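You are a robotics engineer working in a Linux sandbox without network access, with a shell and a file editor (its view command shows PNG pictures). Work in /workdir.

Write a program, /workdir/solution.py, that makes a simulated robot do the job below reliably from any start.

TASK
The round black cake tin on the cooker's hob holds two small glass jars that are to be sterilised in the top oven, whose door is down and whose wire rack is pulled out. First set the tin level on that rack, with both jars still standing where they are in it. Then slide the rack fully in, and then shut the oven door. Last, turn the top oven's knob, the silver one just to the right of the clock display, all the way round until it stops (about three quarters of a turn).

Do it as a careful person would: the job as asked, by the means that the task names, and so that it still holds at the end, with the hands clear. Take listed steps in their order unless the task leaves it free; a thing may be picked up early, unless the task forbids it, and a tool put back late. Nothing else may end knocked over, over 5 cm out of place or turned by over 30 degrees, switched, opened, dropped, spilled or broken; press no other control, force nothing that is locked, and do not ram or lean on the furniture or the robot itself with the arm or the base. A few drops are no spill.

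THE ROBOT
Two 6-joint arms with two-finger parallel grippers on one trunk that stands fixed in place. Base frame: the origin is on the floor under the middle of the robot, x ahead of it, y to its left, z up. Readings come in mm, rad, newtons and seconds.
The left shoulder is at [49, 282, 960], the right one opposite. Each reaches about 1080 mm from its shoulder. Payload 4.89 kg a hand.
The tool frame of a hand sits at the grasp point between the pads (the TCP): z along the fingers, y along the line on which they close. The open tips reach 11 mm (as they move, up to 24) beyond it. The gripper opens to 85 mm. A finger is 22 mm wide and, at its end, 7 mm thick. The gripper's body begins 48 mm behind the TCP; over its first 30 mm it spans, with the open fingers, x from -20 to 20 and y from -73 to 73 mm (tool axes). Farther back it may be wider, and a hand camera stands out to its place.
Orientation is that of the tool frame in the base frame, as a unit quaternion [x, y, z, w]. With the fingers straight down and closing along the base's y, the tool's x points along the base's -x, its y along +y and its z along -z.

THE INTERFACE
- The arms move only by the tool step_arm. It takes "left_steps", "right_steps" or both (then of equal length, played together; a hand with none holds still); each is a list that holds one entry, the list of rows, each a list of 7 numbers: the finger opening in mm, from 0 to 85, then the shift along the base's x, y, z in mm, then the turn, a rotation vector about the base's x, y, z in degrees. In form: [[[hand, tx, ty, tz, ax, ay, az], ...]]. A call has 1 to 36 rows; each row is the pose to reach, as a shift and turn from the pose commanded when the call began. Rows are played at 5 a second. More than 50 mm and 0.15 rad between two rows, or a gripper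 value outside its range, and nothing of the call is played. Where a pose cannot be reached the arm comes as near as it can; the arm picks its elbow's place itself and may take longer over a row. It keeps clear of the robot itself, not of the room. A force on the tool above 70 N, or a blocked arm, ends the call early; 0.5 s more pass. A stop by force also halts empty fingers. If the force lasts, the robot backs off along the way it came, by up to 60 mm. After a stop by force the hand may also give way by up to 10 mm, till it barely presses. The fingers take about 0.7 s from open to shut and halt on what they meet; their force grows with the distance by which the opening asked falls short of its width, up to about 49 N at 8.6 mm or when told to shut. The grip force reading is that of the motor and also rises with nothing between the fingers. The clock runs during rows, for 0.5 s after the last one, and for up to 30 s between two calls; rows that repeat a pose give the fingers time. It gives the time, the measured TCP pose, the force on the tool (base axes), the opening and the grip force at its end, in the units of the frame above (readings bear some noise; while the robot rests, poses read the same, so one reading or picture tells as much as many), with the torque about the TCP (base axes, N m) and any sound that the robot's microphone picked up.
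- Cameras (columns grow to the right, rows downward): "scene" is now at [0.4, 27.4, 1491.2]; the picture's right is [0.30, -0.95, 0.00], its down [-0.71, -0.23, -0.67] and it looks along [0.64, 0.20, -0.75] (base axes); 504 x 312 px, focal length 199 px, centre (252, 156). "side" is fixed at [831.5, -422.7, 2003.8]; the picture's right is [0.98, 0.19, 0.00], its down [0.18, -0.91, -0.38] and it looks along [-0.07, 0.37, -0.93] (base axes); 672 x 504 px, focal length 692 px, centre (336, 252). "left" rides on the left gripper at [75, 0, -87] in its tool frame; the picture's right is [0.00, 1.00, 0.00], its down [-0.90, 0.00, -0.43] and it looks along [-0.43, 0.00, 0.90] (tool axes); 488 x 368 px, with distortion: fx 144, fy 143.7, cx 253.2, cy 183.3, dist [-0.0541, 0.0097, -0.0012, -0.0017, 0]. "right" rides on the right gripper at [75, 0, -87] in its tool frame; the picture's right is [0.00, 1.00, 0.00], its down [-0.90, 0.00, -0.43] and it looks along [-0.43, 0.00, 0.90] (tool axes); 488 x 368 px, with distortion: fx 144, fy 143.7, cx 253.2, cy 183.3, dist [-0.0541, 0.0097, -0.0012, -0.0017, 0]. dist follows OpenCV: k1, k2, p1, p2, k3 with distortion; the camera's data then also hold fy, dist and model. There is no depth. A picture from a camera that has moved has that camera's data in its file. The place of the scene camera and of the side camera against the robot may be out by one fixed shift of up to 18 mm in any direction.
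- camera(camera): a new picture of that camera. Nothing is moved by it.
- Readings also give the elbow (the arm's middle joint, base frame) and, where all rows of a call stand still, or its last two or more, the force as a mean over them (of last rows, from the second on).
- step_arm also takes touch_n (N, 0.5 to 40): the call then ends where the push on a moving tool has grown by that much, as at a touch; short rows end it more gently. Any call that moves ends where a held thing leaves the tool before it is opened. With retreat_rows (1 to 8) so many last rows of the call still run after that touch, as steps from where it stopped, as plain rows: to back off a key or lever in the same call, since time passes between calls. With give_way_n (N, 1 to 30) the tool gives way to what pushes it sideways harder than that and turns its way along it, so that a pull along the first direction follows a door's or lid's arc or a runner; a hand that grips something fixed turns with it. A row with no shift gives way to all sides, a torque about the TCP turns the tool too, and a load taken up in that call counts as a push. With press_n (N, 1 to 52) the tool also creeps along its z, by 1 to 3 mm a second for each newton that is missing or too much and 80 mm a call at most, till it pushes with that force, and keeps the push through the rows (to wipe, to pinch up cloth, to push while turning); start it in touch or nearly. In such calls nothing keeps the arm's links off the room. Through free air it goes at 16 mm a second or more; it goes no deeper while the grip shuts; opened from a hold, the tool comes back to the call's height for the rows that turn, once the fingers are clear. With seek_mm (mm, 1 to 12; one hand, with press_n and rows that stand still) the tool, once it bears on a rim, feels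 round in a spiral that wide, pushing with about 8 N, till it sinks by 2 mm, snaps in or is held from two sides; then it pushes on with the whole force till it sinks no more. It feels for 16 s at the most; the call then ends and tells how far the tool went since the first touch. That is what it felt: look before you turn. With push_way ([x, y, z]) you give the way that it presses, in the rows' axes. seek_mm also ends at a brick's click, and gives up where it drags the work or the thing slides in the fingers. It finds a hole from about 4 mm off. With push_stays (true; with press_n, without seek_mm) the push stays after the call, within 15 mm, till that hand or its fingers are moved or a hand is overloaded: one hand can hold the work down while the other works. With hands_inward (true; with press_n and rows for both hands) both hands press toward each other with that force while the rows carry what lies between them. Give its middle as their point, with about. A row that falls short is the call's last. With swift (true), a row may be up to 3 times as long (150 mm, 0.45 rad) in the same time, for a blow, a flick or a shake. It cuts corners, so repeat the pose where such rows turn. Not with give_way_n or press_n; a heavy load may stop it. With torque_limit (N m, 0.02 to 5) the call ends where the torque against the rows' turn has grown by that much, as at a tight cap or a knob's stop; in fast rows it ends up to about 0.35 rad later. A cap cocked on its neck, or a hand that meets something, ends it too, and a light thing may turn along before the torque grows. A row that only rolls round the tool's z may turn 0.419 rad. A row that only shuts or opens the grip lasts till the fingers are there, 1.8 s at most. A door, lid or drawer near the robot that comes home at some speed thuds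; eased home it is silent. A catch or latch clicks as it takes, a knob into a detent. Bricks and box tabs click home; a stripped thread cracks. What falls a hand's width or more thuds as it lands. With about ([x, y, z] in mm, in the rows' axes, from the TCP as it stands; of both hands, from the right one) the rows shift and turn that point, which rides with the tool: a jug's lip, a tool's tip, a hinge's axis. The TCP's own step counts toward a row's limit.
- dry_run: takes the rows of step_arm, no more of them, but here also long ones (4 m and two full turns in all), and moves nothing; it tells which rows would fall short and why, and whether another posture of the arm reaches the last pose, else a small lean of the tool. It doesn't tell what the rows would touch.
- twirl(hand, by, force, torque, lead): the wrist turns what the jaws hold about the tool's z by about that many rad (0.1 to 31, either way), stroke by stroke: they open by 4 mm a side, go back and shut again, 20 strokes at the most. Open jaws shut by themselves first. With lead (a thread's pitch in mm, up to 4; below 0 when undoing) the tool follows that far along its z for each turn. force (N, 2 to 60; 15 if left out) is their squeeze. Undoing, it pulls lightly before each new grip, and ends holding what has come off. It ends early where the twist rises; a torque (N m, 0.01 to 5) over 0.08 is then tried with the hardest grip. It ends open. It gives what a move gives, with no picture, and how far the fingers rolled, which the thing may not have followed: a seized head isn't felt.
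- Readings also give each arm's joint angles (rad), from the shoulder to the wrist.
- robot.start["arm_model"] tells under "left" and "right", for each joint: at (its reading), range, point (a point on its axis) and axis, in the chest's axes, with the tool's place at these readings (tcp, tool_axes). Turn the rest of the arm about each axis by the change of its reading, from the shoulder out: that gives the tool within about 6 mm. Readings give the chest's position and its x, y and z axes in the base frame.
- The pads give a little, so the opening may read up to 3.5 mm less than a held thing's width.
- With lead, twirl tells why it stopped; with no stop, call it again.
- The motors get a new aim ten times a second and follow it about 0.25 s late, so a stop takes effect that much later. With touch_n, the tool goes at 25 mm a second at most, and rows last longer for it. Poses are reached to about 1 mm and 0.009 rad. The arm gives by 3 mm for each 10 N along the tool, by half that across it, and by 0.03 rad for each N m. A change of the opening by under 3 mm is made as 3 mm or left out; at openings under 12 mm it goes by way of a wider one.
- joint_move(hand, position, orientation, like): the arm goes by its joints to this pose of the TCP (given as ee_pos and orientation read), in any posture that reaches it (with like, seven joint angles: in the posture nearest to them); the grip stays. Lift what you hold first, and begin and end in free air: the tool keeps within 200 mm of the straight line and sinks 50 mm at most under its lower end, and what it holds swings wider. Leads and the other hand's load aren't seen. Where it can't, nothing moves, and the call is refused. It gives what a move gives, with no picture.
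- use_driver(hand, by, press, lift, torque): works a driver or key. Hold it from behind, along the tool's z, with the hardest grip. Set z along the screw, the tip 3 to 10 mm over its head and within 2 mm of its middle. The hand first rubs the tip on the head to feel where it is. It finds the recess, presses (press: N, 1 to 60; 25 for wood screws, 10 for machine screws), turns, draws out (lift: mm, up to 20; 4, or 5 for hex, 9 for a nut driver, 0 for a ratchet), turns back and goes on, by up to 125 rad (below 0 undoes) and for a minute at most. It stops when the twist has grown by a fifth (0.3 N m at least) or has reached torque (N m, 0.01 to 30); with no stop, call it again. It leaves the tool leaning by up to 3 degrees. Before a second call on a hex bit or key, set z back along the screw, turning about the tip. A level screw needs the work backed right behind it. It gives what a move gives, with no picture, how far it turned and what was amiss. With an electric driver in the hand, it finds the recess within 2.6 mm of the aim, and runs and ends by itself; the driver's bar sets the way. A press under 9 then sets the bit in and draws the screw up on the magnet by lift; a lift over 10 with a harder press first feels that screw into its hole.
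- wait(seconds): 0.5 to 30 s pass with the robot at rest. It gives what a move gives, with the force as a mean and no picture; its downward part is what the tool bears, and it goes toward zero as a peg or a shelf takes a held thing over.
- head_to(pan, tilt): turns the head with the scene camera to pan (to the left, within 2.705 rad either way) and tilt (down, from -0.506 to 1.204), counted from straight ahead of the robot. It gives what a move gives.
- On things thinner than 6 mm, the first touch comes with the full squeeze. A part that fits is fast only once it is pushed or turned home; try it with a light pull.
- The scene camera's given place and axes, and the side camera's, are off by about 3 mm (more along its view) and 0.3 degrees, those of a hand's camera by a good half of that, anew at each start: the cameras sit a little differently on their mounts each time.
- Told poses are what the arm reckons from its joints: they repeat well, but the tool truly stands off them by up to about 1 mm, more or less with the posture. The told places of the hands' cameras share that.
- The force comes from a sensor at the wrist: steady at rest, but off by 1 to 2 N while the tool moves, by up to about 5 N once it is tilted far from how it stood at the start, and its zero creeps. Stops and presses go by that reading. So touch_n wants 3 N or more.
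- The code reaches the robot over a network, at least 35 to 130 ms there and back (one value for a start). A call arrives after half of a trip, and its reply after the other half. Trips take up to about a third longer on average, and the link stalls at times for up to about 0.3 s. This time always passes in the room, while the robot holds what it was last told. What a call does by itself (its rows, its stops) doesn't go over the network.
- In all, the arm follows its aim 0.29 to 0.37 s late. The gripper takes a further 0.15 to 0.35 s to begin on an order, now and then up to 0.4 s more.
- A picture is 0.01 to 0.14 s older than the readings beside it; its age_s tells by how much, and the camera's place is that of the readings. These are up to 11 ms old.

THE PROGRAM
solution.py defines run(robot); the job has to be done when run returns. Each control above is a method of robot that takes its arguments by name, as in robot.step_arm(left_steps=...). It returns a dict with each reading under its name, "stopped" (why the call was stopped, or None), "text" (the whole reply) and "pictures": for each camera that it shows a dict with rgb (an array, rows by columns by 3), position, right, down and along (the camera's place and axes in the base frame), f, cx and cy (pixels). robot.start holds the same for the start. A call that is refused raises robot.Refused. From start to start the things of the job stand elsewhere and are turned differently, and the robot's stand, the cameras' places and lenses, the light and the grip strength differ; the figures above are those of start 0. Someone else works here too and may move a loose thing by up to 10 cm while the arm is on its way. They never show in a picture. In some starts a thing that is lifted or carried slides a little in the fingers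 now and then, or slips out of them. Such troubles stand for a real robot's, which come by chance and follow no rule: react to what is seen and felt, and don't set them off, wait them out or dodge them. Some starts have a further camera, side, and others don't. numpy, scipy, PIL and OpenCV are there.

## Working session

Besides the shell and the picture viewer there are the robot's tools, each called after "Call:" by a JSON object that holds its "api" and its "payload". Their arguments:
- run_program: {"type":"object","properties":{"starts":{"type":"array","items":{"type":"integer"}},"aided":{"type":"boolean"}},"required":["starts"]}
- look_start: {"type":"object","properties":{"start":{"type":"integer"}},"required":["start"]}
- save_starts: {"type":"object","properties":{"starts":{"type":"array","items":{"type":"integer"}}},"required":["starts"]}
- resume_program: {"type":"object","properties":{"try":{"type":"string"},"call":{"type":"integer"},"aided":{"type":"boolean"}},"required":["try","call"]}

Start 0 reads:
time: 0.0
left_ee_pos: [617.7, 240.8, 1128.2]
left_orientation: [0.0, 1.0, 0.0, 0.0]
left_wrist_force: [0.0, 0.0, 0.0]
left_torque: [0.0, 0.0, 0.0]
left_opening: 85.3
left_grip_force: 0.1
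left_joint angles: [0.08, 0.185, 0.0, 1.405, 1.59, 1.571, 0.08]
left_elbow: [138.0, 406.9, 1377.8]
right_ee_pos: [534.8, -168.6, 1110.7]
right_orientation: [0.0, 1.0, 0.0, 0.0]
right_wrist_force: [0.0, 0.0, 0.0]
right_torque: [0.0, 0.0, 0.0]
right_opening: 85.3
right_grip_force: 0.1
right_joint angles: [0.236, 0.07, 0.0, 1.581, 1.651, 1.571, 0.236]
right_elbow: [87.1, -405.8, 1384.1]
chest position: [-0.1, -0.1, 959.9]
chest axes: [[1.0, 0.0, 0.0], [0.0, 1.0, 0.0], [0.0, 0.0, 1.0]]
head pan, tilt: [0.307, 0.841]
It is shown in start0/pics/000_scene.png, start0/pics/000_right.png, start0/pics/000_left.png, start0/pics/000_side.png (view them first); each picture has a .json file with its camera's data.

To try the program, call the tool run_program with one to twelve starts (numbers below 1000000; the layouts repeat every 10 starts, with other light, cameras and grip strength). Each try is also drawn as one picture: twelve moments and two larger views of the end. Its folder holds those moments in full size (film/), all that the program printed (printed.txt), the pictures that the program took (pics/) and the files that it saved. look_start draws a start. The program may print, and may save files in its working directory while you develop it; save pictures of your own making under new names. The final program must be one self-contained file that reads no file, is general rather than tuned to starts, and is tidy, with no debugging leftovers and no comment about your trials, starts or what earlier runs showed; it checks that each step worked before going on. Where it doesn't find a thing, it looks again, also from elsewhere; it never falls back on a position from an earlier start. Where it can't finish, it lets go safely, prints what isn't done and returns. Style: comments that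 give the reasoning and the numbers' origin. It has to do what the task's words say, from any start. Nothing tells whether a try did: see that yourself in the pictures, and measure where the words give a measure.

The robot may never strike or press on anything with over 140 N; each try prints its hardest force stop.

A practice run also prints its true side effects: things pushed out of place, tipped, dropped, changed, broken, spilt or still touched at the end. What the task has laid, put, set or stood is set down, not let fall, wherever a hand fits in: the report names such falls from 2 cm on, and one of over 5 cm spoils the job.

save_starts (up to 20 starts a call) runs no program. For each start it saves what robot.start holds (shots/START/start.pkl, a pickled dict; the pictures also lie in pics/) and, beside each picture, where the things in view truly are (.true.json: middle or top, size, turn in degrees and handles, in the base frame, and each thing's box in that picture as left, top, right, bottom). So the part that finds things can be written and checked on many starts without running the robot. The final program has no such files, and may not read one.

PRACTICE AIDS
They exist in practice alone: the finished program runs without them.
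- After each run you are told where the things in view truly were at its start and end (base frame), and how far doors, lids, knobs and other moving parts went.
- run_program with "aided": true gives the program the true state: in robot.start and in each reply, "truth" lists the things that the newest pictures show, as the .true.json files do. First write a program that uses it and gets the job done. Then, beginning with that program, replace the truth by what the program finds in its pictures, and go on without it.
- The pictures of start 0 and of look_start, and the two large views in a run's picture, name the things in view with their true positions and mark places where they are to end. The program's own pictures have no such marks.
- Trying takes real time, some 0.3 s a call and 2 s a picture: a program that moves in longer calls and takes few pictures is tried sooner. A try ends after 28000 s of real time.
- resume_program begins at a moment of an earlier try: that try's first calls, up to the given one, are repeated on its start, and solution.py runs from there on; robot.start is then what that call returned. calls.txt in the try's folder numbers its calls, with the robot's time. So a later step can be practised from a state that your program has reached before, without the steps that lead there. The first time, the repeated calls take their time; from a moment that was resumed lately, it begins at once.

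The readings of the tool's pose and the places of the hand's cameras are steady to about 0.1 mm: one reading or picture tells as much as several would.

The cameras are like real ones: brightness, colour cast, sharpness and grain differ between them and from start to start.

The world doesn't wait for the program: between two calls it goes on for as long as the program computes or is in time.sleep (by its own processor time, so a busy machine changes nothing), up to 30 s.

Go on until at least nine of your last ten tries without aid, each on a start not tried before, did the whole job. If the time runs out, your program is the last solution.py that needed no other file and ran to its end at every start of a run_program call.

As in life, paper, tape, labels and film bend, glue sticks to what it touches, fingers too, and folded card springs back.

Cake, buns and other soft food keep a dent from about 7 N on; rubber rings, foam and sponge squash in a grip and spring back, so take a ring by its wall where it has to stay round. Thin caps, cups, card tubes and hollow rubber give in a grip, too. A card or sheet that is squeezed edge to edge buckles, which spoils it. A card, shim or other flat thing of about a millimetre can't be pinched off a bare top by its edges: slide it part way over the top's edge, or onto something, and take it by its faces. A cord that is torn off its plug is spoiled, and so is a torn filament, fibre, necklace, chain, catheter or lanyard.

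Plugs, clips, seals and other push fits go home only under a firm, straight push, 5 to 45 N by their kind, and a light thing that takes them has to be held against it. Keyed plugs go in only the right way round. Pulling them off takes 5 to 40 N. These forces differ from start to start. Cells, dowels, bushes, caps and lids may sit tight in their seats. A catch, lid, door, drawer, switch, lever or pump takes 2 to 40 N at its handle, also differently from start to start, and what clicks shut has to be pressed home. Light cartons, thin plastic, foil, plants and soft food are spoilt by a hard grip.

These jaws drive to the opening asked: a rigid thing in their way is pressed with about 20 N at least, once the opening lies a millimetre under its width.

```bash
cd /workdir; ls -laR . | head -50; cat start0/pics/*.json; nproc; free -g; python3 -V
```

```text
.:
total 16
drwxr-xr-x  4 agent agent 4096 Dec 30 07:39 .
drwxr-xr-x 22 root  root  4096 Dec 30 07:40 ..
drwxr-xr-x  2 agent agent 4096 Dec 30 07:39 pics
drwxr-xr-x  3 agent agent 4096 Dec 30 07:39 start0

./pics:
total 8
drwxr-xr-x 2 agent agent 4096 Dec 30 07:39 .
drwxr-xr-x 4 agent agent 4096 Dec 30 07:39 ..

./start0:
total 12
drwxr-xr-x 3 agent agent 4096 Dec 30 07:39 .
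drwxr-xr-x 4 agent agent 4096 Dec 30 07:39 ..
drwxr-xr-x 2 agent agent 4096 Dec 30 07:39 pics

./start0/pics:
total 1372
drwxr-xr-x 2 agent agent   4096 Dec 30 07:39 .
drwxr-xr-x 3 agent agent   4096 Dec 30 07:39 ..
-rw-r--r-- 1 agent agent    273 Jan  1  1970 000_left.json
-rw-r--r-- 1 agent agent 281892 Jan  1  1970 000_left.png
-rw-r--r-- 1 agent agent    272 Jan  1  1970 000_right.json
-rw-r--r-- 1 agent agent 253863 Jan  1  1970 000_right.png
-rw-r--r-- 1 agent agent    193 Jan  1  1970 000_scene.json
-rw-r--r-- 1 agent agent 283136 Jan  1  1970 000_scene.png
-rw-r--r-- 1 agent agent    195 Jan  1  1970 000_side.json
-rw-r--r-- 1 agent agent 554686 Jan  1  1970 000_side.png
{"position": [542.5, 241.0, 1216.4], "right": [-0.0007, 1.0, 0.0004], "down": [0.9021, 0.0005, 0.4317], "along": [0.4317, 0.0007, -0.9021], "f": 144.0, "cx": 253.2, "cy": 183.3, "fy": 143.7, "dist": [-0.0541, 0.0097, -0.0012, -0.0017, 0], "model": "radial", "age_s": 0.038}{"position": [459.6, -169.1, 1198.5], "right": [-0.0007, 1.0, 0.0004], "down": [0.9019, 0.0005, 0.432], "along": [0.432, 0.0006, -0.9019], "f": 144.0, "cx": 253.2, "cy": 183.3, "fy": 143.7, "dist": [-0.0541, 0.0097, -0.0012, -0.0017, 0], "model": "radial", "age_s": 0.031}{"position": [0.4, 27.4, 1491.2], "right": [0.3024, -0.9532, 0.0], "down": [-0.7103, -0.2254, -0.6669], "along": [0.6357, 0.2017, -0.7452], "f": 199.3, "cx": 252.0, "cy": 156.0, "age_s": 0.035}{"position": [831.5, -422.7, 2003.8], "right": [0.9816, 0.1908, 0.0], "down": [0.1766, -0.9089, -0.3777], "along": [-0.072, 0.3707, -0.9259], "f": 692.4, "cx": 336.0, "cy": 252.0, "age_s": 0.046}2
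               total        used        free      shared  buff/cache   available
Mem:               3           0           3           0           0           3
Swap:              0           0           0
Python 3.13.15
```

View /workdir/start0/pics/000_scene.png

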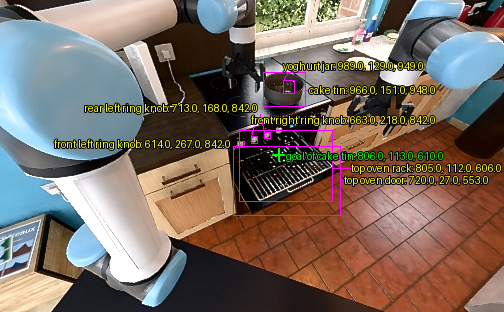

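View /workdir/start0/pics/000_side.png

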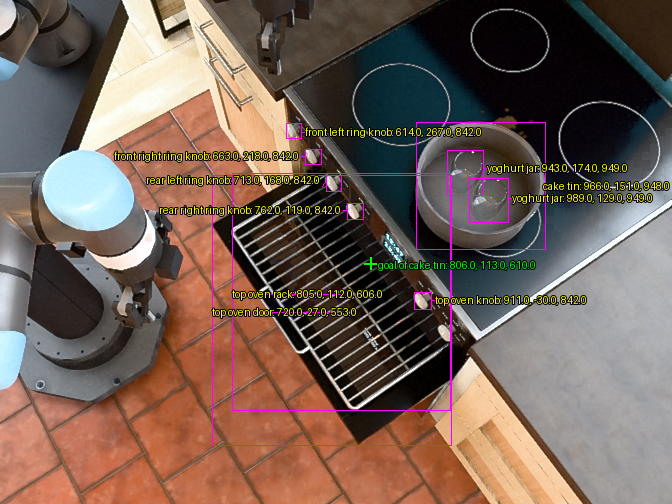

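View /workdir/start0/pics/000_left.png

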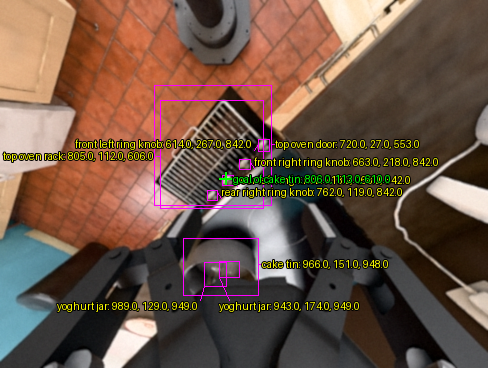

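View /workdir/start0/pics/000_right.png

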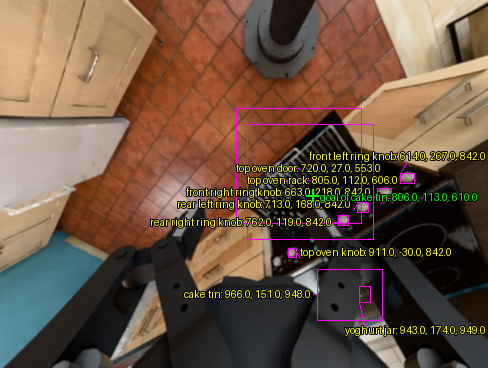

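Call:
{"api": "save_starts", "payload": {"starts": [0,1,2,3,4,5,6,7,8,9,10,11,12,13,14,15,16,17,18,19]}}

```text
shots/0: start.pkl, pics/000_scene.true.json, pics/000_right.true.json, pics/000_left.true.json, pics/000_side.true.json
shots/1: start.pkl, pics/000_scene.true.json, pics/000_right.true.json, pics/000_left.true.json, pics/000_side.true.json
shots/2: start.pkl, pics/000_scene.true.json, pics/000_right.true.json, pics/000_left.true.json, pics/000_side.true.json
shots/3: start.pkl, pics/000_scene.true.json, pics/000_right.true.json, pics/000_left.true.json, pics/000_side.true.json
shots/4: start.pkl, pics/000_scene.true.json, pics/000_right.true.json, pics/000_left.true.json, pics/000_side.true.json
shots/5: start.pkl, pics/000_scene.true.json, pics/000_right.true.json, pics/000_left.true.json, pics/000_side.true.json
shots/6: start.pkl, pics/000_scene.true.json, pics/000_right.true.json, pics/000_left.true.json, pics/000_side.true.json
shots/7: start.pkl, pics/000_scene.true.json, pics/000_right.true.json, pics/000_left.true.json, pics/000_side.true.json
shots/8: start.pkl, pics/000_scene.true.json, pics/000_right.true.json, pics/000_left.true.json, pics/000_side.true.json
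shots/9: start.pkl, pics/000_scene.true.json, pics/000_right.true.json, pics/000_left.true.json, pics/000_side.true.json
shots/10: start.pkl, pics/000_scene.true.json, pics/000_right.true.json, pics/000_left.true.json, pics/000_side.true.json
shots/11: start.pkl, pics/000_scene.true.json, pics/000_right.true.json, pics/000_left.true.json, pics/000_side.true.json
shots/12: start.pkl, pics/000_scene.true.json, pics/000_right.true.json, pics/000_left.true.json, pics/000_side.true.json
shots/13: start.pkl, pics/000_scene.true.json, pics/000_right.true.json, pics/000_left.true.json, pics/000_side.true.json
shots/14: start.pkl, pics/000_scene.true.json, pics/000_right.true.json, pics/000_left.true.json, pics/000_side.true.json
shots/15: start.pkl, pics/000_scene.true.json, pics/000_right.true.json, pics/000_left.true.json, pics/000_side.true.json
shots/16: start.pkl, pics/000_scene.true.json, pics/000_right.true.json, pics/000_left.true.json, pics/000_side.true.json
shots/17: start.pkl, pics/000_scene.true.json, pics/000_right.true.json, pics/000_left.true.json, pics/000_side.true.json
shots/18: start.pkl, pics/000_scene.true.json, pics/000_right.true.json, pics/000_left.true.json, pics/000_side.true.json
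shots/19: start.pkl, pics/000_scene.true.json, pics/000_right.true.json, pics/000_left.true.json, pics/000_side.true.json
```

```bash
cd /workdir; ls shots/0 shots/0/pics; cat shots/0/pics/000_side.true.json; echo; python3 -c "
import pickle,numpy as np
s=pickle.load(open('shots/0/start.pkl','rb'))
for k,v in s.items():
    if k=='pictures':
        for c,p in v.items(): print(c,{a:(b if a!='rgb' else b.shape) for a,b in p.items()})
    else: print(k,':',v)
"; pip list 2>/dev/null
```

```text
shots/0:
pics
start.pkl

shots/0/pics:
000_left.json
000_left.png
000_left.true.json
000_right.json
000_right.png
000_right.true.json
000_scene.json
000_scene.png
000_scene.true.json
000_side.json
000_side.png
000_side.true.json
{"time_s": 0.0, "things": [{"name": "cake tin", "centre": [966.0, 151.0, 948.0], "size": [210.0, 207.0, 75.0], "yaw": -135.0, "tilt": 0, "foot_top_z": [911.0, 986.0], "box": [416, 122, 545, 249]}, {"name": "top oven rack", "top": [806.0, 113.0, 610.0], "size": [420.0, 380.0], "yaw": -45.0}, {"name": "top oven rack", "centre": [805.0, 112.0, 606.0], "handles": [[638.0, -55.0, 607.0]], "moves": "slides", "axis": [-0.71, -0.71, 0.0], "now": 260.0, "shut_open": [0.0, 260.0], "box": [232, 173, 450, 410]}, {"name": "top oven door", "centre": [720.0, 27.0, 553.0], "handles": [[667.0, -26.0, 508.0]], "moves": "turns", "axis": [0.71, -0.71, 0.0], "pivot": [804.0, 111.0, 552.0], "now": 88.0, "shut_open": [0.0, 88.0], "box": [212, 175, 451, 445]}, {"name": "top oven knob", "centre": [911.0, -30.0, 842.0], "handles": [[908.0, -32.0, 842.0]], "moves": "turns", "axis": [0.71, 0.71, 0.0], "pivot": [921.0, -19.0, 842.0], "now": -0.0, "shut_open": [0.0, 280.0], "box": [414, 292, 431, 309]}, {"name": "front left ring knob", "centre": [614.0, 267.0, 842.0], "handles": [[611.0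, 265.0, 842.0]], "moves": "turns", "axis": [0.71, 0.71, 0.0], "pivot": [624.0, 278.0, 842.0], "now": -0.0, "shut_open": [0.0, 200.0], "box": [286, 123, 301, 138]}, {"name": "front right ring knob", "centre": [663.0, 218.0, 842.0], "handles": [[661.0, 215.0, 842.0]], "moves": "turns", "axis": [0.71, 0.71, 0.0], "pivot": [674.0, 228.0, 842.0], "now": -0.0, "shut_open": [0.0, 200.0], "box": [305, 149, 321, 164]}, {"name": "rear left ring knob", "centre": [713.0, 168.0, 842.0], "handles": [[710.0, 166.0, 842.0]], "moves": "turns", "axis": [0.71, 0.71, 0.0], "pivot": [723.0, 179.0, 842.0], "now": -0.0, "shut_open": [0.0, 200.0], "box": [326, 175, 341, 191]}, {"name": "rear right ring knob", "centre": [762.0, 119.0, 842.0], "handles": [[760.0, 116.0, 842.0]], "moves": "turns", "axis": [0.71, 0.71, 0.0], "pivot": [773.0, 129.0, 842.0], "now": -0.0, "shut_open": [0.0, 200.0], "box": [347, 203, 363, 219]}, {"name": "yoghurt jar", "centre": [943.0, 174.0, 949.0], "size": [54.0, 54.0, 68.0], "yaw": -135.0, "tilt": 0, "foot_top_z": [915.0, 983.0], "box": [447, 150, 483, 195]}, {"name": "yoghurt jar", "centre": [989.0, 129.0, 949.0], "size": [54.0, 54.0, 68.0], "yaw": -135.0, "tilt": 0, "foot_top_z": [915.0, 983.0], "box": [469, 178, 508, 222]}]}
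stopped : None
text : time: 0.0
left_ee_pos: [617.7, 240.8, 1128.2]
left_orientation: [0.0, 1.0, 0.0, 0.0]
left_wrist_force: [0.0, 0.0, 0.0]
left_torque: [0.0, 0.0, 0.0]
left_opening: 85.3
left_grip_force: 0.1
left_joint angles: [0.08, 0.185, 0.0, 1.405, 1.59, 1.571, 0.08]
left_elbow: [138.0, 406.9, 1377.8]
right_ee_pos: [534.8, -168.6, 1110.7]
right_orientation: [0.0, 1.0, 0.0, 0.0]
right_wrist_force: [0.0, 0.0, 0.0]
right_torque: [0.0, 0.0, 0.0]
right_opening: 85.3
right_grip_force: 0.1
right_joint angles: [0.236, 0.07, 0.0, 1.581, 1.651, 1.571, 0.236]
right_elbow: [87.1, -405.8, 1384.1]
chest position: [-0.1, -0.1, 959.9]
chest axes: [[1.0, 0.0, 0.0], [0.0, 1.0, 0.0], [0.0, 0.0, 1.0]]
head pan, tilt: [0.307, 0.841]
time : 0.0
left_ee_pos : [617.7, 240.8, 1128.2]
left_orientation : [0.0, 1.0, 0.0, 0.0]
left_wrist_force : [0.0, 0.0, 0.0]
left_torque : [0.0, 0.0, 0.0]
left_opening : 85.3
left_grip_force : 0.1
left_joint angles : [0.08, 0.185, 0.0, 1.405, 1.59, 1.571, 0.08]
left_elbow : [138.0, 406.9, 1377.8]
right_ee_pos : [534.8, -168.6, 1110.7]
right_orientation : [0.0, 1.0, 0.0, 0.0]
right_wrist_force : [0.0, 0.0, 0.0]
right_torque : [0.0, 0.0, 0.0]
right_opening : 85.3
right_grip_force : 0.1
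right_joint angles : [0.236, 0.07, 0.0, 1.581, 1.651, 1.571, 0.236]
right_elbow : [87.1, -405.8, 1384.1]
chest position : [-0.1, -0.1, 959.9]
chest axes : [[1.0, 0.0, 0.0], [0.0, 1.0, 0.0], [0.0, 0.0, 1.0]]
head pan, tilt : [0.307, 0.841]
scene {'position': array([4.0000e-01, 2.7400e+01, 1.4912e+03]), 'right': array([ 0.3024, -0.9532,  0.    ]), 'down': array([-0.7103, -0.2254, -0.6669]), 'along': array([ 0.6357,  0.2017, -0.7452]), 'f': 199.3, 'cx': 252.0, 'cy': 156.0, 'age_s': 0.035, 'rgb': (312, 504, 3)}
right {'position': array([ 459.6, -169.1, 1198.5]), 'right': array([-7.e-04,  1.e+00,  4.e-04]), 'down': array([9.019e-01, 5.000e-04, 4.320e-01]), 'along': array([ 4.320e-01,  6.000e-04, -9.019e-01]), 'f': 144.0, 'cx': 253.2, 'cy': 183.3, 'fy': 143.7, 'dist': array([-0.0541,  0.0097, -0.0012, -0.0017,  0.    ]), 'model': 'radial', 'age_s': 0.031, 'rgb': (368, 488, 3)}
left {'position': array([ 542.5,  241. , 1216.4]), 'right': array([-7.e-04,  1.e+00,  4.e-04]), 'down': array([9.021e-01, 5.000e-04, 4.317e-01]), 'along': array([ 4.317e-01,  7.000e-04, -9.021e-01]), 'f': 144.0, 'cx': 253.2, 'cy': 183.3, 'fy': 143.7, 'dist': array([-0.0541,  0.0097, -0.0012, -0.0017,  0.    ]), 'model': 'radial', 'age_s': 0.038, 'rgb': (368, 488, 3)}
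side {'position': array([ 831.5, -422.7, 2003.8]), 'right': array([0.9816, 0.1908, 0.    ]), 'down': array([ 0.1766, -0.9089, -0.3777]), 'along': array([-0.072 ,  0.3707, -0.9259]), 'f': 692.4, 'cx': 336.0, 'cy': 252.0, 'age_s': 0.046, 'rgb': (504, 672, 3)}
arm_model : {'left': {'at': [0.08011, 0.18553, 0.0, 1.40429, 1.58982, 1.57097, 0.07959], 'range': [[-2.96706, 2.96706], [-1.65806, 1.95477], [0.0, 0.0], [0.03491, 2.86234], [-1.15192, 4.76475], [-2.96706, 2.96706], [-3.05433, 3.05433]], 'point': [[60.0, 420.0, 0.0], [49.0, 282.4, 0.0], [49.0, 282.4, 0.0], [137.6, 406.7, 417.7], [528.3, 375.4, 410.2], [518.1, 248.8, 410.2], [617.8, 240.8, 310.2]], 'axis': [[0.0, 0.0, -1.0], [0.08, 0.9968, 0.0], [0.0, 0.0, 0.0], [0.08, 0.9968, 0.0], [-0.08, -0.9968, 0.0], [0.9968, -0.08, -0.0002], [0.0002, -0.0001, 1.0]], 'slides': [False, False, False, False, False, False, False], 'tcp': [617.8, 240.8, 168.1], 'tool_axes': [[-1.0, 0.0005, 0.0002], [0.0005, 1.0, 0.0001], [-0.0002, 0.0001, -1.0]]}, 'right': {'at': [0.2351, 0.06964, 0.0, 1.58074, 1.65038, 1.5708, 0.23544], 'range': [[-2.96706, 2.96706], [-1.65806, 1.95477], [0.0, 0.0], [0.03491, 2.86234], [-1.15192, 4.76475], [-2.96706, 2.96706], [-3.05433, 3.05433]], 'point': [[60.0, -420.0, 0.0], [27.9, -285.8, 0.0], [27.9, -285.8, 0.0], [87.1, -406.3, 424.0], [467.1, -315.3, 392.8], [437.5, -191.8, 392.8], [534.8, -168.5, 292.8]], 'axis': [[0.0, 0.0, 1.0], [-0.233, 0.9725, 0.0], [0.0, 0.0, 0.0], [-0.233, 0.9725, 0.0], [0.233, -0.9725, 0.0], [-0.9725, -0.233, 0.0], [0.0, 0.0, -1.0]], 'slides': [False, False, False, False, False, False, False], 'tcp': [534.8, -168.5, 150.8], 'tool_axes': [[-1.0, 0.0004, 0.0], [0.0004, 1.0, 0.0], [0.0, 0.0, -1.0]]}}
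```

```bash
cd /workdir; cat > summ.py <<'E'
import json,glob,pickle,numpy as np,sys
for s in range(20):
    T={}
    for f in glob.glob(f'shots/{s}/pics/*.true.json'):
        for t in json.load(open(f))['things']:
            k=t['name']+('_top' if 'top' in t else '')
            if t['name']=='yoghurt jar': k+=str(t['centre'])
            T[k]=t
    st=pickle.load(open(f'shots/{s}/start.pkl','rb'))
    print('---',s,list(st['pictures']),st['left_ee_pos'],st['right_ee_pos'],st['head pan, tilt'],st['chest position'],st['pictures']['scene']['f'],st['pictures']['scene']['rgb'].shape,st['pictures']['left']['f'],st['pictures']['left']['rgb'].shape)
    for k,t in T.items():
        if 'ring' in k: continue
        print('  ',k,{a:b for a,b in t.items() if a not in('name','box','moves')})
E
python3 summ.py | cut -c1-260
```

```text
--- 0 ['scene', 'right', 'left', 'side'] [617.7, 240.8, 1128.2] [534.8, -168.6, 1110.7] [0.307, 0.841] [-0.1, -0.1, 959.9] 199.3 (312, 504, 3) 144.0 (368, 488, 3)
   cake tin {'centre': [966.0, 151.0, 948.0], 'size': [210.0, 207.0, 75.0], 'yaw': -135.0, 'tilt': 0, 'foot_top_z': [911.0, 986.0]}
   top oven rack_top {'top': [806.0, 113.0, 610.0], 'size': [420.0, 380.0], 'yaw': -45.0}
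   top oven rack {'centre': [805.0, 112.0, 606.0], 'handles': [[638.0, -55.0, 607.0]], 'axis': [-0.71, -0.71, 0.0], 'now': 260.0, 'shut_open': [0.0, 260.0]}
   top oven door {'centre': [720.0, 27.0, 553.0], 'handles': [[667.0, -26.0, 508.0]], 'axis': [0.71, -0.71, 0.0], 'pivot': [804.0, 111.0, 552.0], 'now': 88.0, 'shut_open': [0.0, 88.0]}
   top oven knob {'centre': [911.0, -30.0, 842.0], 'handles': [[908.0, -32.0, 842.0]], 'axis': [0.71, 0.71, 0.0], 'pivot': [921.0, -19.0, 842.0], 'now': -0.0, 'shut_open': [0.0, 280.0]}
   yoghurt jar[943.0, 174.0, 949.0] {'centre': [943.0, 174.0, 949.0], 'size': [54.0, 54.0, 68.0], 'yaw': -135.0, 'tilt': 0, 'foot_top_z': [915.0, 983.0]}
   yoghurt jar[989.0, 129.0, 949.0] {'centre': [989.0, 129.0, 949.0], 'size': [54.0, 54.0, 68.0], 'yaw': -135.0, 'tilt': 0, 'foot_top_z': [915.0, 983.0]}
--- 1 ['scene', 'right', 'left', 'side'] [381.3, -74.6, 1097.5] [531.8, -571.9, 1115.0] [-0.279, 0.766] [0.1, -0.0, 959.9] 233.6 (312, 504, 3) 144.0 (368, 488, 3)
   cake tin {'centre': [790.0, -483.0, 948.0], 'size': [210.0, 207.0, 75.0], 'yaw': 180.0, 'tilt': 0, 'foot_top_z': [911.0, 986.0]}
   top oven rack_top {'top': [650.0, -390.0, 610.0], 'size': [420.0, 380.0], 'yaw': -90.0}
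   top oven rack {'centre': [649.0, -390.0, 606.0], 'handles': [[412.0, -390.0, 607.0]], 'axis': [-1.0, 0.0, 0.0], 'now': 260.0, 'shut_open': [0.0, 260.0]}
   top oven door {'centre': [529.0, -390.0, 553.0], 'handles': [[453.0, -390.0, 508.0]], 'axis': [0.0, -1.0, 0.0], 'pivot': [647.0, -390.0, 552.0], 'now': 88.0, 'shut_open': [0.0, 88.0]}
   top oven knob {'centre': [623.0, -565.0, 842.0], 'handles': [[619.0, -565.0, 842.0]], 'axis': [1.0, 0.0, 0.0], 'pivot': [638.0, -565.0, 842.0], 'now': 0.0, 'shut_open': [0.0, 280.0]}
   main oven knob {'centre': [622.0, -635.0, 842.0], 'handles': [[619.0, -635.0, 842.0]], 'axis': [1.0, 0.0, 0.0], 'pivot': [638.0, -635.0, 842.0], 'now': -0.0, 'shut_open': [0.0, 280.0]}
   yoghurt jar[790.0, -515.0, 949.0] {'centre': [790.0, -515.0, 949.0], 'size': [54.0, 54.0, 68.0], 'yaw': 180.0, 'tilt': 0, 'foot_top_z': [915.0, 983.0]}
   yoghurt jar[790.0, -451.0, 949.0] {'centre': [790.0, -451.0, 949.0], 'size': [54.0, 54.0, 68.0], 'yaw': 180.0, 'tilt': 0, 'foot_top_z': [915.0, 983.0]}
--- 2 ['scene', 'right', 'left', 'side'] [508.6, 235.8, 1121.0] [536.7, -162.1, 1151.7] [-0.003, 0.833] [0.1, 0.1, 960.1] 206.7 (312, 504, 3) 144.0 (368, 488, 3)
   cake tin {'centre': [1025.0, 205.0, 948.0], 'size': [210.0, 207.0, 75.0], 'yaw': -135.0, 'tilt': 0, 'foot_top_z': [911.0, 986.0]}
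   top oven rack_top {'top': [771.0, 148.0, 610.0], 'size': [420.0, 380.0], 'yaw': -45.0}
   top oven rack {'centre': [770.0, 148.0, 606.0], 'handles': [[602.0, -20.0, 607.0]], 'axis': [-0.71, -0.71, 0.0], 'now': 260.0, 'shut_open': [0.0, 260.0]}
   top oven door {'centre': [685.0, 63.0, 553.0], 'handles': [[632.0, 9.0, 508.0]], 'axis': [0.71, -0.71, 0.0], 'pivot': [769.0, 146.0, 552.0], 'now': 88.0, 'shut_open': [0.0, 88.0]}
   top oven knob {'centre': [875.0, 5.0, 842.0], 'handles': [[873.0, 3.0, 842.0]], 'axis': [0.71, 0.71, 0.0], 'pivot': [886.0, 16.0, 842.0], 'now': 0.0, 'shut_open': [0.0, 280.0]}
--- 3 ['scene', 'right', 'left', 'side'] [382.7, -63.6, 1145.2] [460.7, -485.0, 1117.1] [-0.932, 0.771] [-0.0, 0.1, 960.1] 223.1 (312, 504, 3) 144.0 (368, 488, 3)
   cake tin {'centre': [790.0, -580.0, 948.0], 'size': [210.0, 207.0, 75.0], 'yaw': -180.0, 'tilt': 0, 'foot_top_z': [911.0, 986.0]}
   top oven rack_top {'top': [650.0, -490.0, 610.0], 'size': [420.0, 380.0], 'yaw': -90.0}
   top oven rack {'centre': [649.0, -490.0, 606.0], 'handles': [[412.0, -490.0, 607.0]], 'axis': [-1.0, 0.0, 0.0], 'now': 260.0, 'shut_open': [0.0, 260.0]}
   top oven door {'centre': [529.0, -490.0, 553.0], 'handles': [[453.0, -490.0, 508.0]], 'axis': [0.0, -1.0, 0.0], 'pivot': [647.0, -490.0, 552.0], 'now': 88.0, 'shut_open': [0.0, 88.0]}
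   top oven knob {'centre': [623.0, -665.0, 842.0], 'handles': [[619.0, -665.0, 842.0]], 'axis': [1.0, 0.0, 0.0], 'pivot': [638.0, -665.0, 842.0], 'now': -0.0, 'shut_open': [0.0, 280.0]}
   yoghurt jar[790.0, -548.0, 949.0] {'centre': [790.0, -548.0, 949.0], 'size': [54.0, 54.0, 68.0], 'yaw': -180.0, 'tilt': 0, 'foot_top_z': [915.0, 983.0]}
   yoghurt jar[790.0, -612.0, 949.0] {'centre': [790.0, -612.0, 949.0], 'size': [54.0, 54.0, 68.0], 'yaw': 180.0, 'tilt': 0, 'foot_top_z': [915.0, 983.0]}
   main oven knob {'centre': [623.0, -735.0, 842.0], 'handles': [[619.0, -735.0, 842.0]], 'axis': [1.0, 0.0, 0.0], 'pivot': [638.0, -735.0, 842.0], 'now': -0.0, 'shut_open': [0.0, 280.0]}
--- 4 ['scene', 'right', 'left', 'side'] [555.5, 347.0, 1175.8] [459.3, -118.4, 1175.1] [0.159, 0.768] [0.1, 0.0, 959.9] 189.2 (312, 504, 3) 144.0 (368, 488, 3)
   cake tin {'centre': [925.0, 105.0, 948.0], 'size': [210.0, 207.0, 75.0], 'yaw': -135.0, 'tilt': 0, 'foot_top_z': [911.0, 986.0]}
   top oven rack_top {'top': [771.0, 148.0, 610.0], 'size': [420.0, 380.0], 'yaw': -45.0}
   top oven rack {'centre': [770.0, 148.0, 606.0], 'handles': [[602.0, -20.0, 607.0]], 'axis': [-0.71, -0.71, 0.0], 'now': 260.0, 'shut_open': [0.0, 260.0]}
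   top oven door {'centre': [685.0, 63.0, 553.0], 'handles': [[632.0, 9.0, 508.0]], 'axis': [0.71, -0.71, 0.0], 'pivot': [769.0, 146.0, 552.0], 'now': 88.0, 'shut_open': [0.0, 88.0]}
   top oven knob {'centre': [875.0, 5.0, 842.0], 'handles': [[873.0, 3.0, 842.0]], 'axis': [0.71, 0.71, 0.0], 'pivot': [886.0, 16.0, 842.0], 'now': -0.0, 'shut_open': [0.0, 280.0]}
--- 5 ['scene', 'right', 'left', 'side'] [613.4, 301.1, 1092.0] [543.0, -140.8, 1165.7] [0.215, 0.918] [-0.1, -0.1, 959.9] 219.8 (312, 504, 3) 144.0 (368, 488, 3)
   cake tin {'centre': [998.0, 120.0, 948.0], 'size': [210.0, 207.0, 75.0], 'yaw': -135.0, 'tilt': 0, 'foot_top_z': [911.0, 986.0]}
   top oven rack_top {'top': [771.0, 148.0, 610.0], 'size': [420.0, 380.0], 'yaw': -45.0}
   top oven rack {'centre': [770.0, 148.0, 606.0], 'handles': [[602.0, -20.0, 607.0]], 'axis': [-0.71, -0.71, 0.0], 'now': 260.0, 'shut_open': [0.0, 260.0]}
   top oven door {'centre': [685.0, 63.0, 553.0], 'handles': [[632.0, 9.0, 508.0]], 'axis': [0.71, -0.71, 0.0], 'pivot': [769.0, 146.0, 552.0], 'now': 88.0, 'shut_open': [0.0, 88.0]}
   top oven knob {'centre': [875.0, 5.0, 842.0], 'handles': [[873.0, 3.0, 842.0]], 'axis': [0.71, 0.71, 0.0], 'pivot': [886.0, 16.0, 842.0], 'now': -0.0, 'shut_open': [0.0, 280.0]}
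   yoghurt jar[975.0, 142.0, 949.0] {'centre': [975.0, 142.0, 949.0], 'size': [54.0, 54.0, 68.0], 'yaw': -135.0, 'tilt': 0, 'foot_top_z': [915.0, 983.0]}
--- 6 ['scene', 'right', 'left', 'side'] [522.1, 204.3, 1134.5] [517.2, -216.1, 1115.3] [-0.08, 0.843] [0.2, 0.1, 959.9] 243.9 (312, 504, 3) 144.0 (368, 488, 3)
   cake tin {'centre': [958.0, 159.0, 948.0], 'size': [210.0, 207.0, 75.0], 'yaw': -135.0, 'tilt': 0, 'foot_top_z': [911.0, 986.0]}
   top oven rack_top {'top': [806.0, 113.0, 610.0], 'size': [420.0, 380.0], 'yaw': -45.0}
   top oven rack {'centre': [805.0, 112.0, 606.0], 'handles': [[638.0, -55.0, 607.0]], 'axis': [-0.71, -0.71, 0.0], 'now': 260.0, 'shut_open': [0.0, 260.0]}
   top oven door {'centre': [720.0, 27.0, 553.0], 'handles': [[667.0, -26.0, 508.0]], 'axis': [0.71, -0.71, 0.0], 'pivot': [804.0, 111.0, 552.0], 'now': 88.0, 'shut_open': [0.0, 88.0]}
   top oven knob {'centre': [911.0, -30.0, 842.0], 'handles': [[908.0, -32.0, 842.0]], 'axis': [0.71, 0.71, 0.0], 'pivot': [921.0, -19.0, 842.0], 'now': 0.0, 'shut_open': [0.0, 280.0]}
--- 7 ['scene', 'right', 'left', 'side'] [614.8, 365.8, 1114.9] [546.5, -123.1, 1100.2] [0.206, 0.791] [-0.1, -0.0, 960.0] 233.2 (312, 504, 3) 144.0 (368, 488, 3)
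   cake tin {'centre': [961.0, 227.0, 948.0], 'size': [210.0, 207.0, 75.0], 'yaw': -135.0, 'tilt': 0, 'foot_top_z': [911.0, 986.0]}
   top oven rack_top {'top': [806.0, 184.0, 610.0], 'size': [420.0, 380.0], 'yaw': -45.0}
   top oven rack {'centre': [805.0, 183.0, 606.0], 'handles': [[638.0, 16.0, 607.0]], 'axis': [-0.71, -0.71, 0.0], 'now': 260.0, 'shut_open': [0.0, 260.0]}
   top oven door {'centre': [720.0, 98.0, 553.0], 'handles': [[667.0, 45.0, 508.0]], 'axis': [0.71, -0.71, 0.0], 'pivot': [804.0, 182.0, 552.0], 'now': 88.0, 'shut_open': [0.0, 88.0]}
   top oven knob {'centre': [911.0, 41.0, 842.0], 'handles': [[908.0, 39.0, 842.0]], 'axis': [0.71, 0.71, 0.0], 'pivot': [921.0, 52.0, 842.0], 'now': -0.0, 'shut_open': [0.0, 280.0]}
   yoghurt jar[938.0, 250.0, 949.0] {'centre': [938.0, 250.0, 949.0], 'size': [54.0, 54.0, 68.0], 'yaw': -135.0, 'tilt': 0, 'foot_top_z': [915.0, 983.0]}
   yoghurt jar[984.0, 205.0, 949.0] {'centre': [984.0, 205.0, 949.0], 'size': [54.0, 54.0, 68.0], 'yaw': -135.0, 'tilt': 0, 'foot_top_z': [915.0, 983.0]}
--- 8 ['scene', 'right', 'left', 'side'] [581.6, 299.2, 1104.8] [500.6, -251.3, 1177.9] [0.314, 0.759] [0.1, -0.1, 960.0] 224.9 (312, 504, 3) 144.0 (368, 488, 3)
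   cake tin {'centre': [1063.0, 101.0, 948.0], 'size': [210.0, 207.0, 75.0], 'yaw': -135.0, 'tilt': 0, 'foot_top_z': [911.0, 986.0]}
   top oven rack_top {'top': [841.0, 78.0, 610.0], 'size': [420.0, 380.0], 'yaw': -45.0}
   top oven rack {'centre': [841.0, 77.0, 606.0], 'handles': [[673.0, -90.0, 607.0]], 'axis': [-0.71, -0.71, 0.0], 'now': 260.0, 'shut_open': [0.0, 260.0]}
   top oven door {'centre': [756.0, -8.0, 553.0], 'handles': [[702.0, -61.0, 508.0]], 'axis': [0.71, -0.71, 0.0], 'pivot': [839.0, 76.0, 552.0], 'now': 88.0, 'shut_open': [0.0, 88.0]}
   top oven knob {'centre': [946.0, -65.0, 842.0], 'handles': [[943.0, -68.0, 842.0]], 'axis': [0.71, 0.71, 0.0], 'pivot': [957.0, -54.0, 842.0], 'now': -0.0, 'shut_open': [0.0, 280.0]}
--- 9 ['scene', 'right', 'left', 'side'] [490.2, 271.8, 1151.7] [458.3, -124.0, 1178.5] [0.25, 0.749] [-0.0, 0.0, 959.8] 194.1 (312, 504, 3) 144.0 (368, 488, 3)
   cake tin {'centre': [965.0, 216.0, 948.0], 'size': [210.0, 207.0, 75.0], 'yaw': -135.0, 'tilt': 0, 'foot_top_z': [911.0, 986.0]}
   top oven rack_top {'top': [735.0, 184.0, 610.0], 'size': [420.0, 380.0], 'yaw': -45.0}
   top oven rack {'centre': [735.0, 183.0, 606.0], 'handles': [[567.0, 16.0, 607.0]], 'axis': [-0.71, -0.71, 0.0], 'now': 260.0, 'shut_open': [0.0, 260.0]}
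   top oven door {'centre': [650.0, 98.0, 553.0], 'handles': [[596.0, 45.0, 508.0]], 'axis': [0.71, -0.71, 0.0], 'pivot': [733.0, 182.0, 552.0], 'now': 88.0, 'shut_open': [0.0, 88.0]}
   top oven knob {'centre': [840.0, 41.0, 842.0], 'handles': [[837.0, 38.0, 842.0]], 'axis': [0.71, 0.71, 0.0], 'pivot': [851.0, 52.0, 842.0], 'now': -0.0, 'shut_open': [0.0, 280.0]}
--- 10 ['scene', 'right', 'left', 'side'] [561.9, 326.2, 1115.4] [516.4, -217.8, 1195.9] [-0.131, 0.846] [0.1, -0.0, 959.9] 210.2 (312, 504, 3) 144.0 (368, 488, 3)
   cake tin {'centre': [966.0, 152.0, 948.0], 'size': [210.0, 207.0, 75.0], 'yaw': -135.0, 'tilt': 0, 'foot_top_z': [911.0, 986.0]}
   top oven rack_top {'top': [806.0, 113.0, 610.0], 'size': [420.0, 380.0], 'yaw': -45.0}
   top oven rack {'centre': [805.0, 113.0, 606.0], 'handles': [[638.0, -55.0, 607.0]], 'axis': [-0.71, -0.71, 0.0], 'now': 260.0, 'shut_open': [0.0, 260.0]}
   top oven door {'centre': [720.0, 28.0, 553.0], 'handles': [[667.0, -26.0, 508.0]], 'axis': [0.71, -0.71, 0.0], 'pivot': [804.0, 111.0, 552.0], 'now': 88.0, 'shut_open': [0.0, 88.0]}
   top oven knob {'centre': [911.0, -30.0, 842.0], 'handles': [[908.0, -32.0, 842.0]], 'axis': [0.71, 0.71, 0.0], 'pivot': [921.0, -19.0, 842.0], 'now': -0.0, 'shut_open': [0.0, 280.0]}
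   yoghurt jar[943.0, 174.0, 949.0] {'centre': [943.0, 174.0, 949.0], 'size': [54.0, 54.0, 68.0], 'yaw': -135.0, 'tilt': 0, 'foot_top_z': [915.0, 983.0]}
--- 11 ['scene', 'right', 'left', 'side'] [381.5, -71.0, 1115.3] [421.2, -557.1, 1113.0] [-0.628, 0.827] [-0.2, -0.1, 960.0] 203.7 (312, 504, 3) 144.0 (368, 488, 3)
   cake tin {'centre': [790.0, -483.0, 948.0], 'size': [210.0, 207.0, 75.0], 'yaw': 180.0, 'tilt': 0, 'foot_top_z': [911.0, 986.0]}
   top oven rack_top {'top': [650.0, -390.0, 610.0], 'size': [420.0, 380.0], 'yaw': -90.0}
   top oven rack {'centre': [649.0, -390.0, 606.0], 'handles': [[412.0, -390.0, 607.0]], 'axis': [-1.0, 0.0, 0.0], 'now': 260.0, 'shut_open': [0.0, 260.0]}
   top oven door {'centre': [529.0, -390.0, 553.0], 'handles': [[453.0, -390.0, 508.0]], 'axis': [0.0, -1.0, 0.0], 'pivot': [647.0, -390.0, 552.0], 'now': 88.0, 'shut_open': [0.0, 88.0]}
   top oven knob {'centre': [623.0, -565.0, 842.0], 'handles': [[619.0, -565.0, 842.0]], 'axis': [1.0, 0.0, 0.0], 'pivot': [638.0, -565.0, 842.0], 'now': -0.0, 'shut_open': [0.0, 280.0]}
   main oven knob {'centre': [622.0, -635.0, 842.0], 'handles': [[619.0, -635.0, 842.0]], 'axis': [1.0, 0.0, 0.0], 'pivot': [638.0, -635.0, 842.0], 'now': -0.0, 'shut_open': [0.0, 280.0]}
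   yoghurt jar[790.0, -515.0, 949.0] {'centre': [790.0, -515.0, 949.0], 'size': [54.0, 54.0, 68.0], 'yaw': 180.0, 'tilt': 0, 'foot_top_z': [915.0, 983.0]}
   yoghurt jar[790.0, -451.0, 949.0] {'centre': [790.0, -451.0, 949.0], 'size': [54.0, 54.0, 68.0], 'yaw': 180.0, 'tilt': 0, 'foot_top_z': [915.0, 983.0]}
--- 12 ['scene', 'right', 'left', 'side'] [482.0, 286.2, 1177.6] [537.1, -160.2, 1132.7] [-0.115, 0.93] [-0.0, -0.0, 960.1] 229.1 (312, 504, 3) 144.0 (368, 488, 3)
   cake tin {'centre': [1025.0, 205.0, 948.0], 'size': [210.0, 207.0, 75.0], 'yaw': -135.0, 'tilt': 0, 'foot_top_z': [911.0, 986.0]}
   top oven rack_top {'top': [771.0, 148.0, 610.0], 'size': [420.0, 380.0], 'yaw': -45.0}
   top oven rack {'centre': [770.0, 148.0, 606.0], 'handles': [[602.0, -20.0, 607.0]], 'axis': [-0.71, -0.71, 0.0], 'now': 260.0, 'shut_open': [0.0, 260.0]}
   top oven door {'centre': [685.0, 63.0, 553.0], 'handles': [[632.0, 9.0, 508.0]], 'axis': [0.71, -0.71, 0.0], 'pivot': [769.0, 146.0, 552.0], 'now': 88.0, 'shut_open': [0.0, 88.0]}
   top oven knob {'centre': [875.0, 5.0, 842.0], 'handles': [[873.0, 3.0, 842.0]], 'axis': [0.71, 0.71, 0.0], 'pivot': [886.0, 16.0, 842.0], 'now': -0.0, 'shut_open': [0.0, 280.0]}
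--- 13 ['scene', 'right', 'left', 'side'] [472.6, -28.3, 1126.0] [459.9, -494.4, 1148.0] [-0.595, 0.883] [0.1, 0.0, 959.9] 247.9 (312, 504, 3) 144.0 (368, 488, 3)
   cake tin {'centre': [790.0, -580.0, 948.0], 'size': [210.0, 207.0, 75.0], 'yaw': -180.0, 'tilt': 0, 'foot_top_z': [911.0, 986.0]}
   top oven rack_top {'top': [650.0, -490.0, 610.0], 'size': [420.0, 380.0], 'yaw': -90.0}
   top oven rack {'centre': [649.0, -490.0, 606.0], 'handles': [[412.0, -490.0, 607.0]], 'axis': [-1.0, 0.0, 0.0], 'now': 260.0, 'shut_open': [0.0, 260.0]}
   top oven door {'centre': [529.0, -490.0, 553.0], 'handles': [[453.0, -490.0, 508.0]], 'axis': [0.0, -1.0, 0.0], 'pivot': [647.0, -490.0, 552.0], 'now': 88.0, 'shut_open': [0.0, 88.0]}
   top oven knob {'centre': [623.0, -665.0, 842.0], 'handles': [[619.0, -665.0, 842.0]], 'axis': [1.0, 0.0, 0.0], 'pivot': [638.0, -665.0, 842.0], 'now': -0.0, 'shut_open': [0.0, 280.0]}
   yoghurt jar[790.0, -548.0, 949.0] {'centre': [790.0, -548.0, 949.0], 'size': [54.0, 54.0, 68.0], 'yaw': -180.0, 'tilt': 0, 'foot_top_z': [915.0, 983.0]}
   yoghurt jar[790.0, -612.0, 949.0] {'centre': [790.0, -612.0, 949.0], 'size': [54.0, 54.0, 68.0], 'yaw': 180.0, 'tilt': 0, 'foot_top_z': [915.0, 983.0]}
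   main oven knob {'centre': [623.0, -735.0, 842.0], 'handles': [[619.0, -735.0, 842.0]], 'axis': [1.0, 0.0, 0.0], 'pivot': [638.0, -735.0, 842.0], 'now': -0.0, 'shut_open': [0.0, 280.0]}
--- 14 ['scene', 'right', 'left', 'side'] [488.5, 274.4, 1140.2] [534.8, -167.4, 1183.5] [-0.007, 0.892] [-0.2, 0.0, 960.0] 201.6 (312, 504, 3) 144.0 (368, 488, 3)
   cake tin {'centre': [925.0, 105.0, 948.0], 'size': [210.0, 207.0, 75.0], 'yaw': -135.0, 'tilt': 0, 'foot_top_z': [911.0, 986.0]}
   top oven rack_top {'top': [771.0, 149.0, 610.0], 'size': [420.0, 380.0], 'yaw': -45.0}
   top oven rack {'centre': [770.0, 148.0, 606.0], 'handles': [[602.0, -20.0, 607.0]], 'axis': [-0.71, -0.71, 0.0], 'now': 260.0, 'shut_open': [0.0, 260.0]}
   top oven door {'centre': [685.0, 63.0, 553.0], 'handles': [[632.0, 10.0, 508.0]], 'axis': [0.71, -0.71, 0.0], 'pivot': [769.0, 147.0, 552.0], 'now': 88.0, 'shut_open': [0.0, 88.0]}
   top oven knob {'centre': [875.0, 6.0, 842.0], 'handles': [[873.0, 3.0, 842.0]], 'axis': [0.71, 0.71, 0.0], 'pivot': [886.0, 16.0, 842.0], 'now': -0.0, 'shut_open': [0.0, 280.0]}
--- 15 ['scene', 'right', 'left', 'side'] [477.0, 294.3, 1181.9] [520.1, -207.3, 1185.6] [-0.073, 0.834] [0.1, 0.0, 960.1] 213.2 (312, 504, 3) 144.0 (368, 488, 3)
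   cake tin {'centre': [998.0, 120.0, 948.0], 'size': [210.0, 207.0, 75.0], 'yaw': -135.0, 'tilt': 0, 'foot_top_z': [911.0, 986.0]}
   top oven rack_top {'top': [771.0, 149.0, 610.0], 'size': [420.0, 380.0], 'yaw': -45.0}
   top oven rack {'centre': [770.0, 148.0, 606.0], 'handles': [[602.0, -20.0, 607.0]], 'axis': [-0.71, -0.71, 0.0], 'now': 260.0, 'shut_open': [0.0, 260.0]}
   top oven door {'centre': [685.0, 63.0, 553.0], 'handles': [[632.0, 10.0, 508.0]], 'axis': [0.71, -0.71, 0.0], 'pivot': [769.0, 147.0, 552.0], 'now': 88.0, 'shut_open': [0.0, 88.0]}
   top oven knob {'centre': [875.0, 6.0, 842.0], 'handles': [[873.0, 3.0, 842.0]], 'axis': [0.71, 0.71, 0.0], 'pivot': [886.0, 16.0, 842.0], 'now': -0.0, 'shut_open': [0.0, 280.0]}
--- 16 ['scene', 'right', 'left', 'side'] [523.0, 201.5, 1167.1] [591.6, -266.7, 1129.2] [-0.154, 0.894] [-0.1, 0.1, 960.0] 191.5 (312, 504, 3) 144.0 (368, 488, 3)
   cake tin {'centre': [958.0, 159.0, 948.0], 'size': [210.0, 207.0, 75.0], 'yaw': -135.0, 'tilt': 0, 'foot_top_z': [911.0, 986.0]}
   top oven rack_top {'top': [806.0, 113.0, 610.0], 'size': [420.0, 380.0], 'yaw': -45.0}
   top oven rack {'centre': [805.0, 113.0, 606.0], 'handles': [[638.0, -55.0, 607.0]], 'axis': [-0.71, -0.71, 0.0], 'now': 260.0, 'shut_open': [0.0, 260.0]}
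   top oven door {'centre': [720.0, 28.0, 553.0], 'handles': [[667.0, -26.0, 508.0]], 'axis': [0.71, -0.71, 0.0], 'pivot': [804.0, 111.0, 552.0], 'now': 88.0, 'shut_open': [0.0, 88.0]}
   top oven knob {'centre': [911.0, -30.0, 842.0], 'handles': [[908.0, -32.0, 842.0]], 'axis': [0.71, 0.71, 0.0], 'pivot': [921.0, -19.0, 842.0], 'now': -0.0, 'shut_open': [0.0, 280.0]}
--- 17 ['scene', 'right', 'left', 'side'] [585.8, 376.1, 1161.5] [524.9, -195.6, 1170.5] [0.344, 0.815] [-0.1, -0.0, 959.9] 190.2 (312, 504, 3) 144.0 (368, 488, 3)
   cake tin {'centre': [961.0, 227.0, 948.0], 'size': [210.0, 207.0, 75.0], 'yaw': -135.0, 'tilt': 0, 'foot_top_z': [911.0, 986.0]}
   top oven rack_top {'top': [806.0, 184.0, 610.0], 'size': [420.0, 380.0], 'yaw': -45.0}
   top oven rack {'centre': [805.0, 183.0, 606.0], 'handles': [[638.0, 16.0, 607.0]], 'axis': [-0.71, -0.71, 0.0], 'now': 260.0, 'shut_open': [0.0, 260.0]}
   top oven door {'centre': [720.0, 98.0, 553.0], 'handles': [[667.0, 45.0, 508.0]], 'axis': [0.71, -0.71, 0.0], 'pivot': [804.0, 182.0, 552.0], 'now': 88.0, 'shut_open': [0.0, 88.0]}
   top oven knob {'centre': [911.0, 41.0, 842.0], 'handles': [[908.0, 38.0, 842.0]], 'axis': [0.71, 0.71, 0.0], 'pivot': [921.0, 52.0, 842.0], 'now': -0.0, 'shut_open': [0.0, 280.0]}
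   yoghurt jar[938.0, 250.0, 949.0] {'centre': [938.0, 250.0, 949.0], 'size': [54.0, 54.0, 68.0], 'yaw': -135.0, 'tilt': 0, 'foot_top_z': [915.0, 983.0]}
--- 18 ['scene', 'right', 'left', 'side'] [531.9, 177.8, 1124.7] [489.8, -272.1, 1168.4] [0.159, 0.88] [-0.0, -0.0, 960.0] 227.1 (312, 504, 3) 144.0 (368, 488, 3)
   cake tin {'centre': [1063.0, 101.0, 948.0], 'size': [210.0, 207.0, 75.0], 'yaw': -135.0, 'tilt': 0, 'foot_top_z': [911.0, 986.0]}
   top oven rack_top {'top': [841.0, 78.0, 610.0], 'size': [420.0, 380.0], 'yaw': -45.0}
   top oven rack {'centre': [841.0, 77.0, 606.0], 'handles': [[673.0, -90.0, 607.0]], 'axis': [-0.71, -0.71, 0.0], 'now': 260.0, 'shut_open': [0.0, 260.0]}
   top oven door {'centre': [756.0, -8.0, 553.0], 'handles': [[702.0, -61.0, 508.0]], 'axis': [0.71, -0.71, 0.0], 'pivot': [839.0, 76.0, 552.0], 'now': 88.0, 'shut_open': [0.0, 88.0]}
   top oven knob {'centre': [946.0, -65.0, 842.0], 'handles': [[943.0, -68.0, 842.0]], 'axis': [0.71, 0.71, 0.0], 'pivot': [957.0, -54.0, 842.0], 'now': -0.0, 'shut_open': [0.0, 280.0]}
--- 19 ['scene', 'right', 'left', 'side'] [560.4, 325.9, 1100.6] [543.5, -134.8, 1097.3] [0.298, 0.937] [0.0, -0.1, 960.2] 197.0 (312, 504, 3) 144.0 (368, 488, 3)
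   cake tin {'centre': [965.0, 216.0, 948.0], 'size': [210.0, 207.0, 75.0], 'yaw': -135.0, 'tilt': 0, 'foot_top_z': [911.0, 986.0]}
   top oven rack_top {'top': [735.0, 184.0, 610.0], 'size': [420.0, 380.0], 'yaw': -45.0}
   top oven rack {'centre': [735.0, 183.0, 606.0], 'handles': [[567.0, 16.0, 607.0]], 'axis': [-0.71, -0.71, 0.0], 'now': 260.0, 'shut_open': [0.0, 260.0]}
   top oven door {'centre': [650.0, 98.0, 553.0], 'handles': [[596.0, 45.0, 508.0]], 'axis': [0.71, -0.71, 0.0], 'pivot': [733.0, 182.0, 552.0], 'now': 88.0, 'shut_open': [0.0, 88.0]}
   top oven knob {'centre': [840.0, 41.0, 842.0], 'handles': [[837.0, 38.0, 842.0]], 'axis': [0.71, 0.71, 0.0], 'pivot': [851.0, 52.0, 842.0], 'now': 0.0, 'shut_open': [0.0, 280.0]}
   yoghurt jar[943.0, 238.0, 949.0] {'centre': [943.0, 238.0, 949.0], 'size': [54.0, 54.0, 68.0], 'yaw': -135.0, 'tilt': 0, 'foot_top_z': [915.0, 983.0]}
   main oven knob {'centre': [889.0, -8.0, 842.0], 'handles': [[887.0, -11.0, 842.0]], 'axis': [0.71, 0.71, 0.0], 'pivot': [900.0, 2.0, 842.0], 'now': -0.0, 'shut_open': [0.0, 280.0]}
```

```bash
cd /workdir; mkdir -p v; python3 -c "
import pickle,numpy as np,cv2
for cam in ['scene','side']:
    ims=[]
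    for s in range(10):
        st=pickle.load(open(f'shots/{s}/start.pkl','rb'))
        im=st['pictures'][cam]['rgb'] if cam in st['pictures'] else np.zeros((10,10,3),np.uint8)
        ims.append(cv2.resize(im,(630,390) if cam=='scene' else (560,420)))
    ims+= [ims[0]*0]*2
    cv2.imwrite(f'v/{cam}.png',np.vstack([np.hstack(ims[i:i+3]) for i in range(0,12,3)])[:,:,::-1])
"
```

```text
(no output)
```

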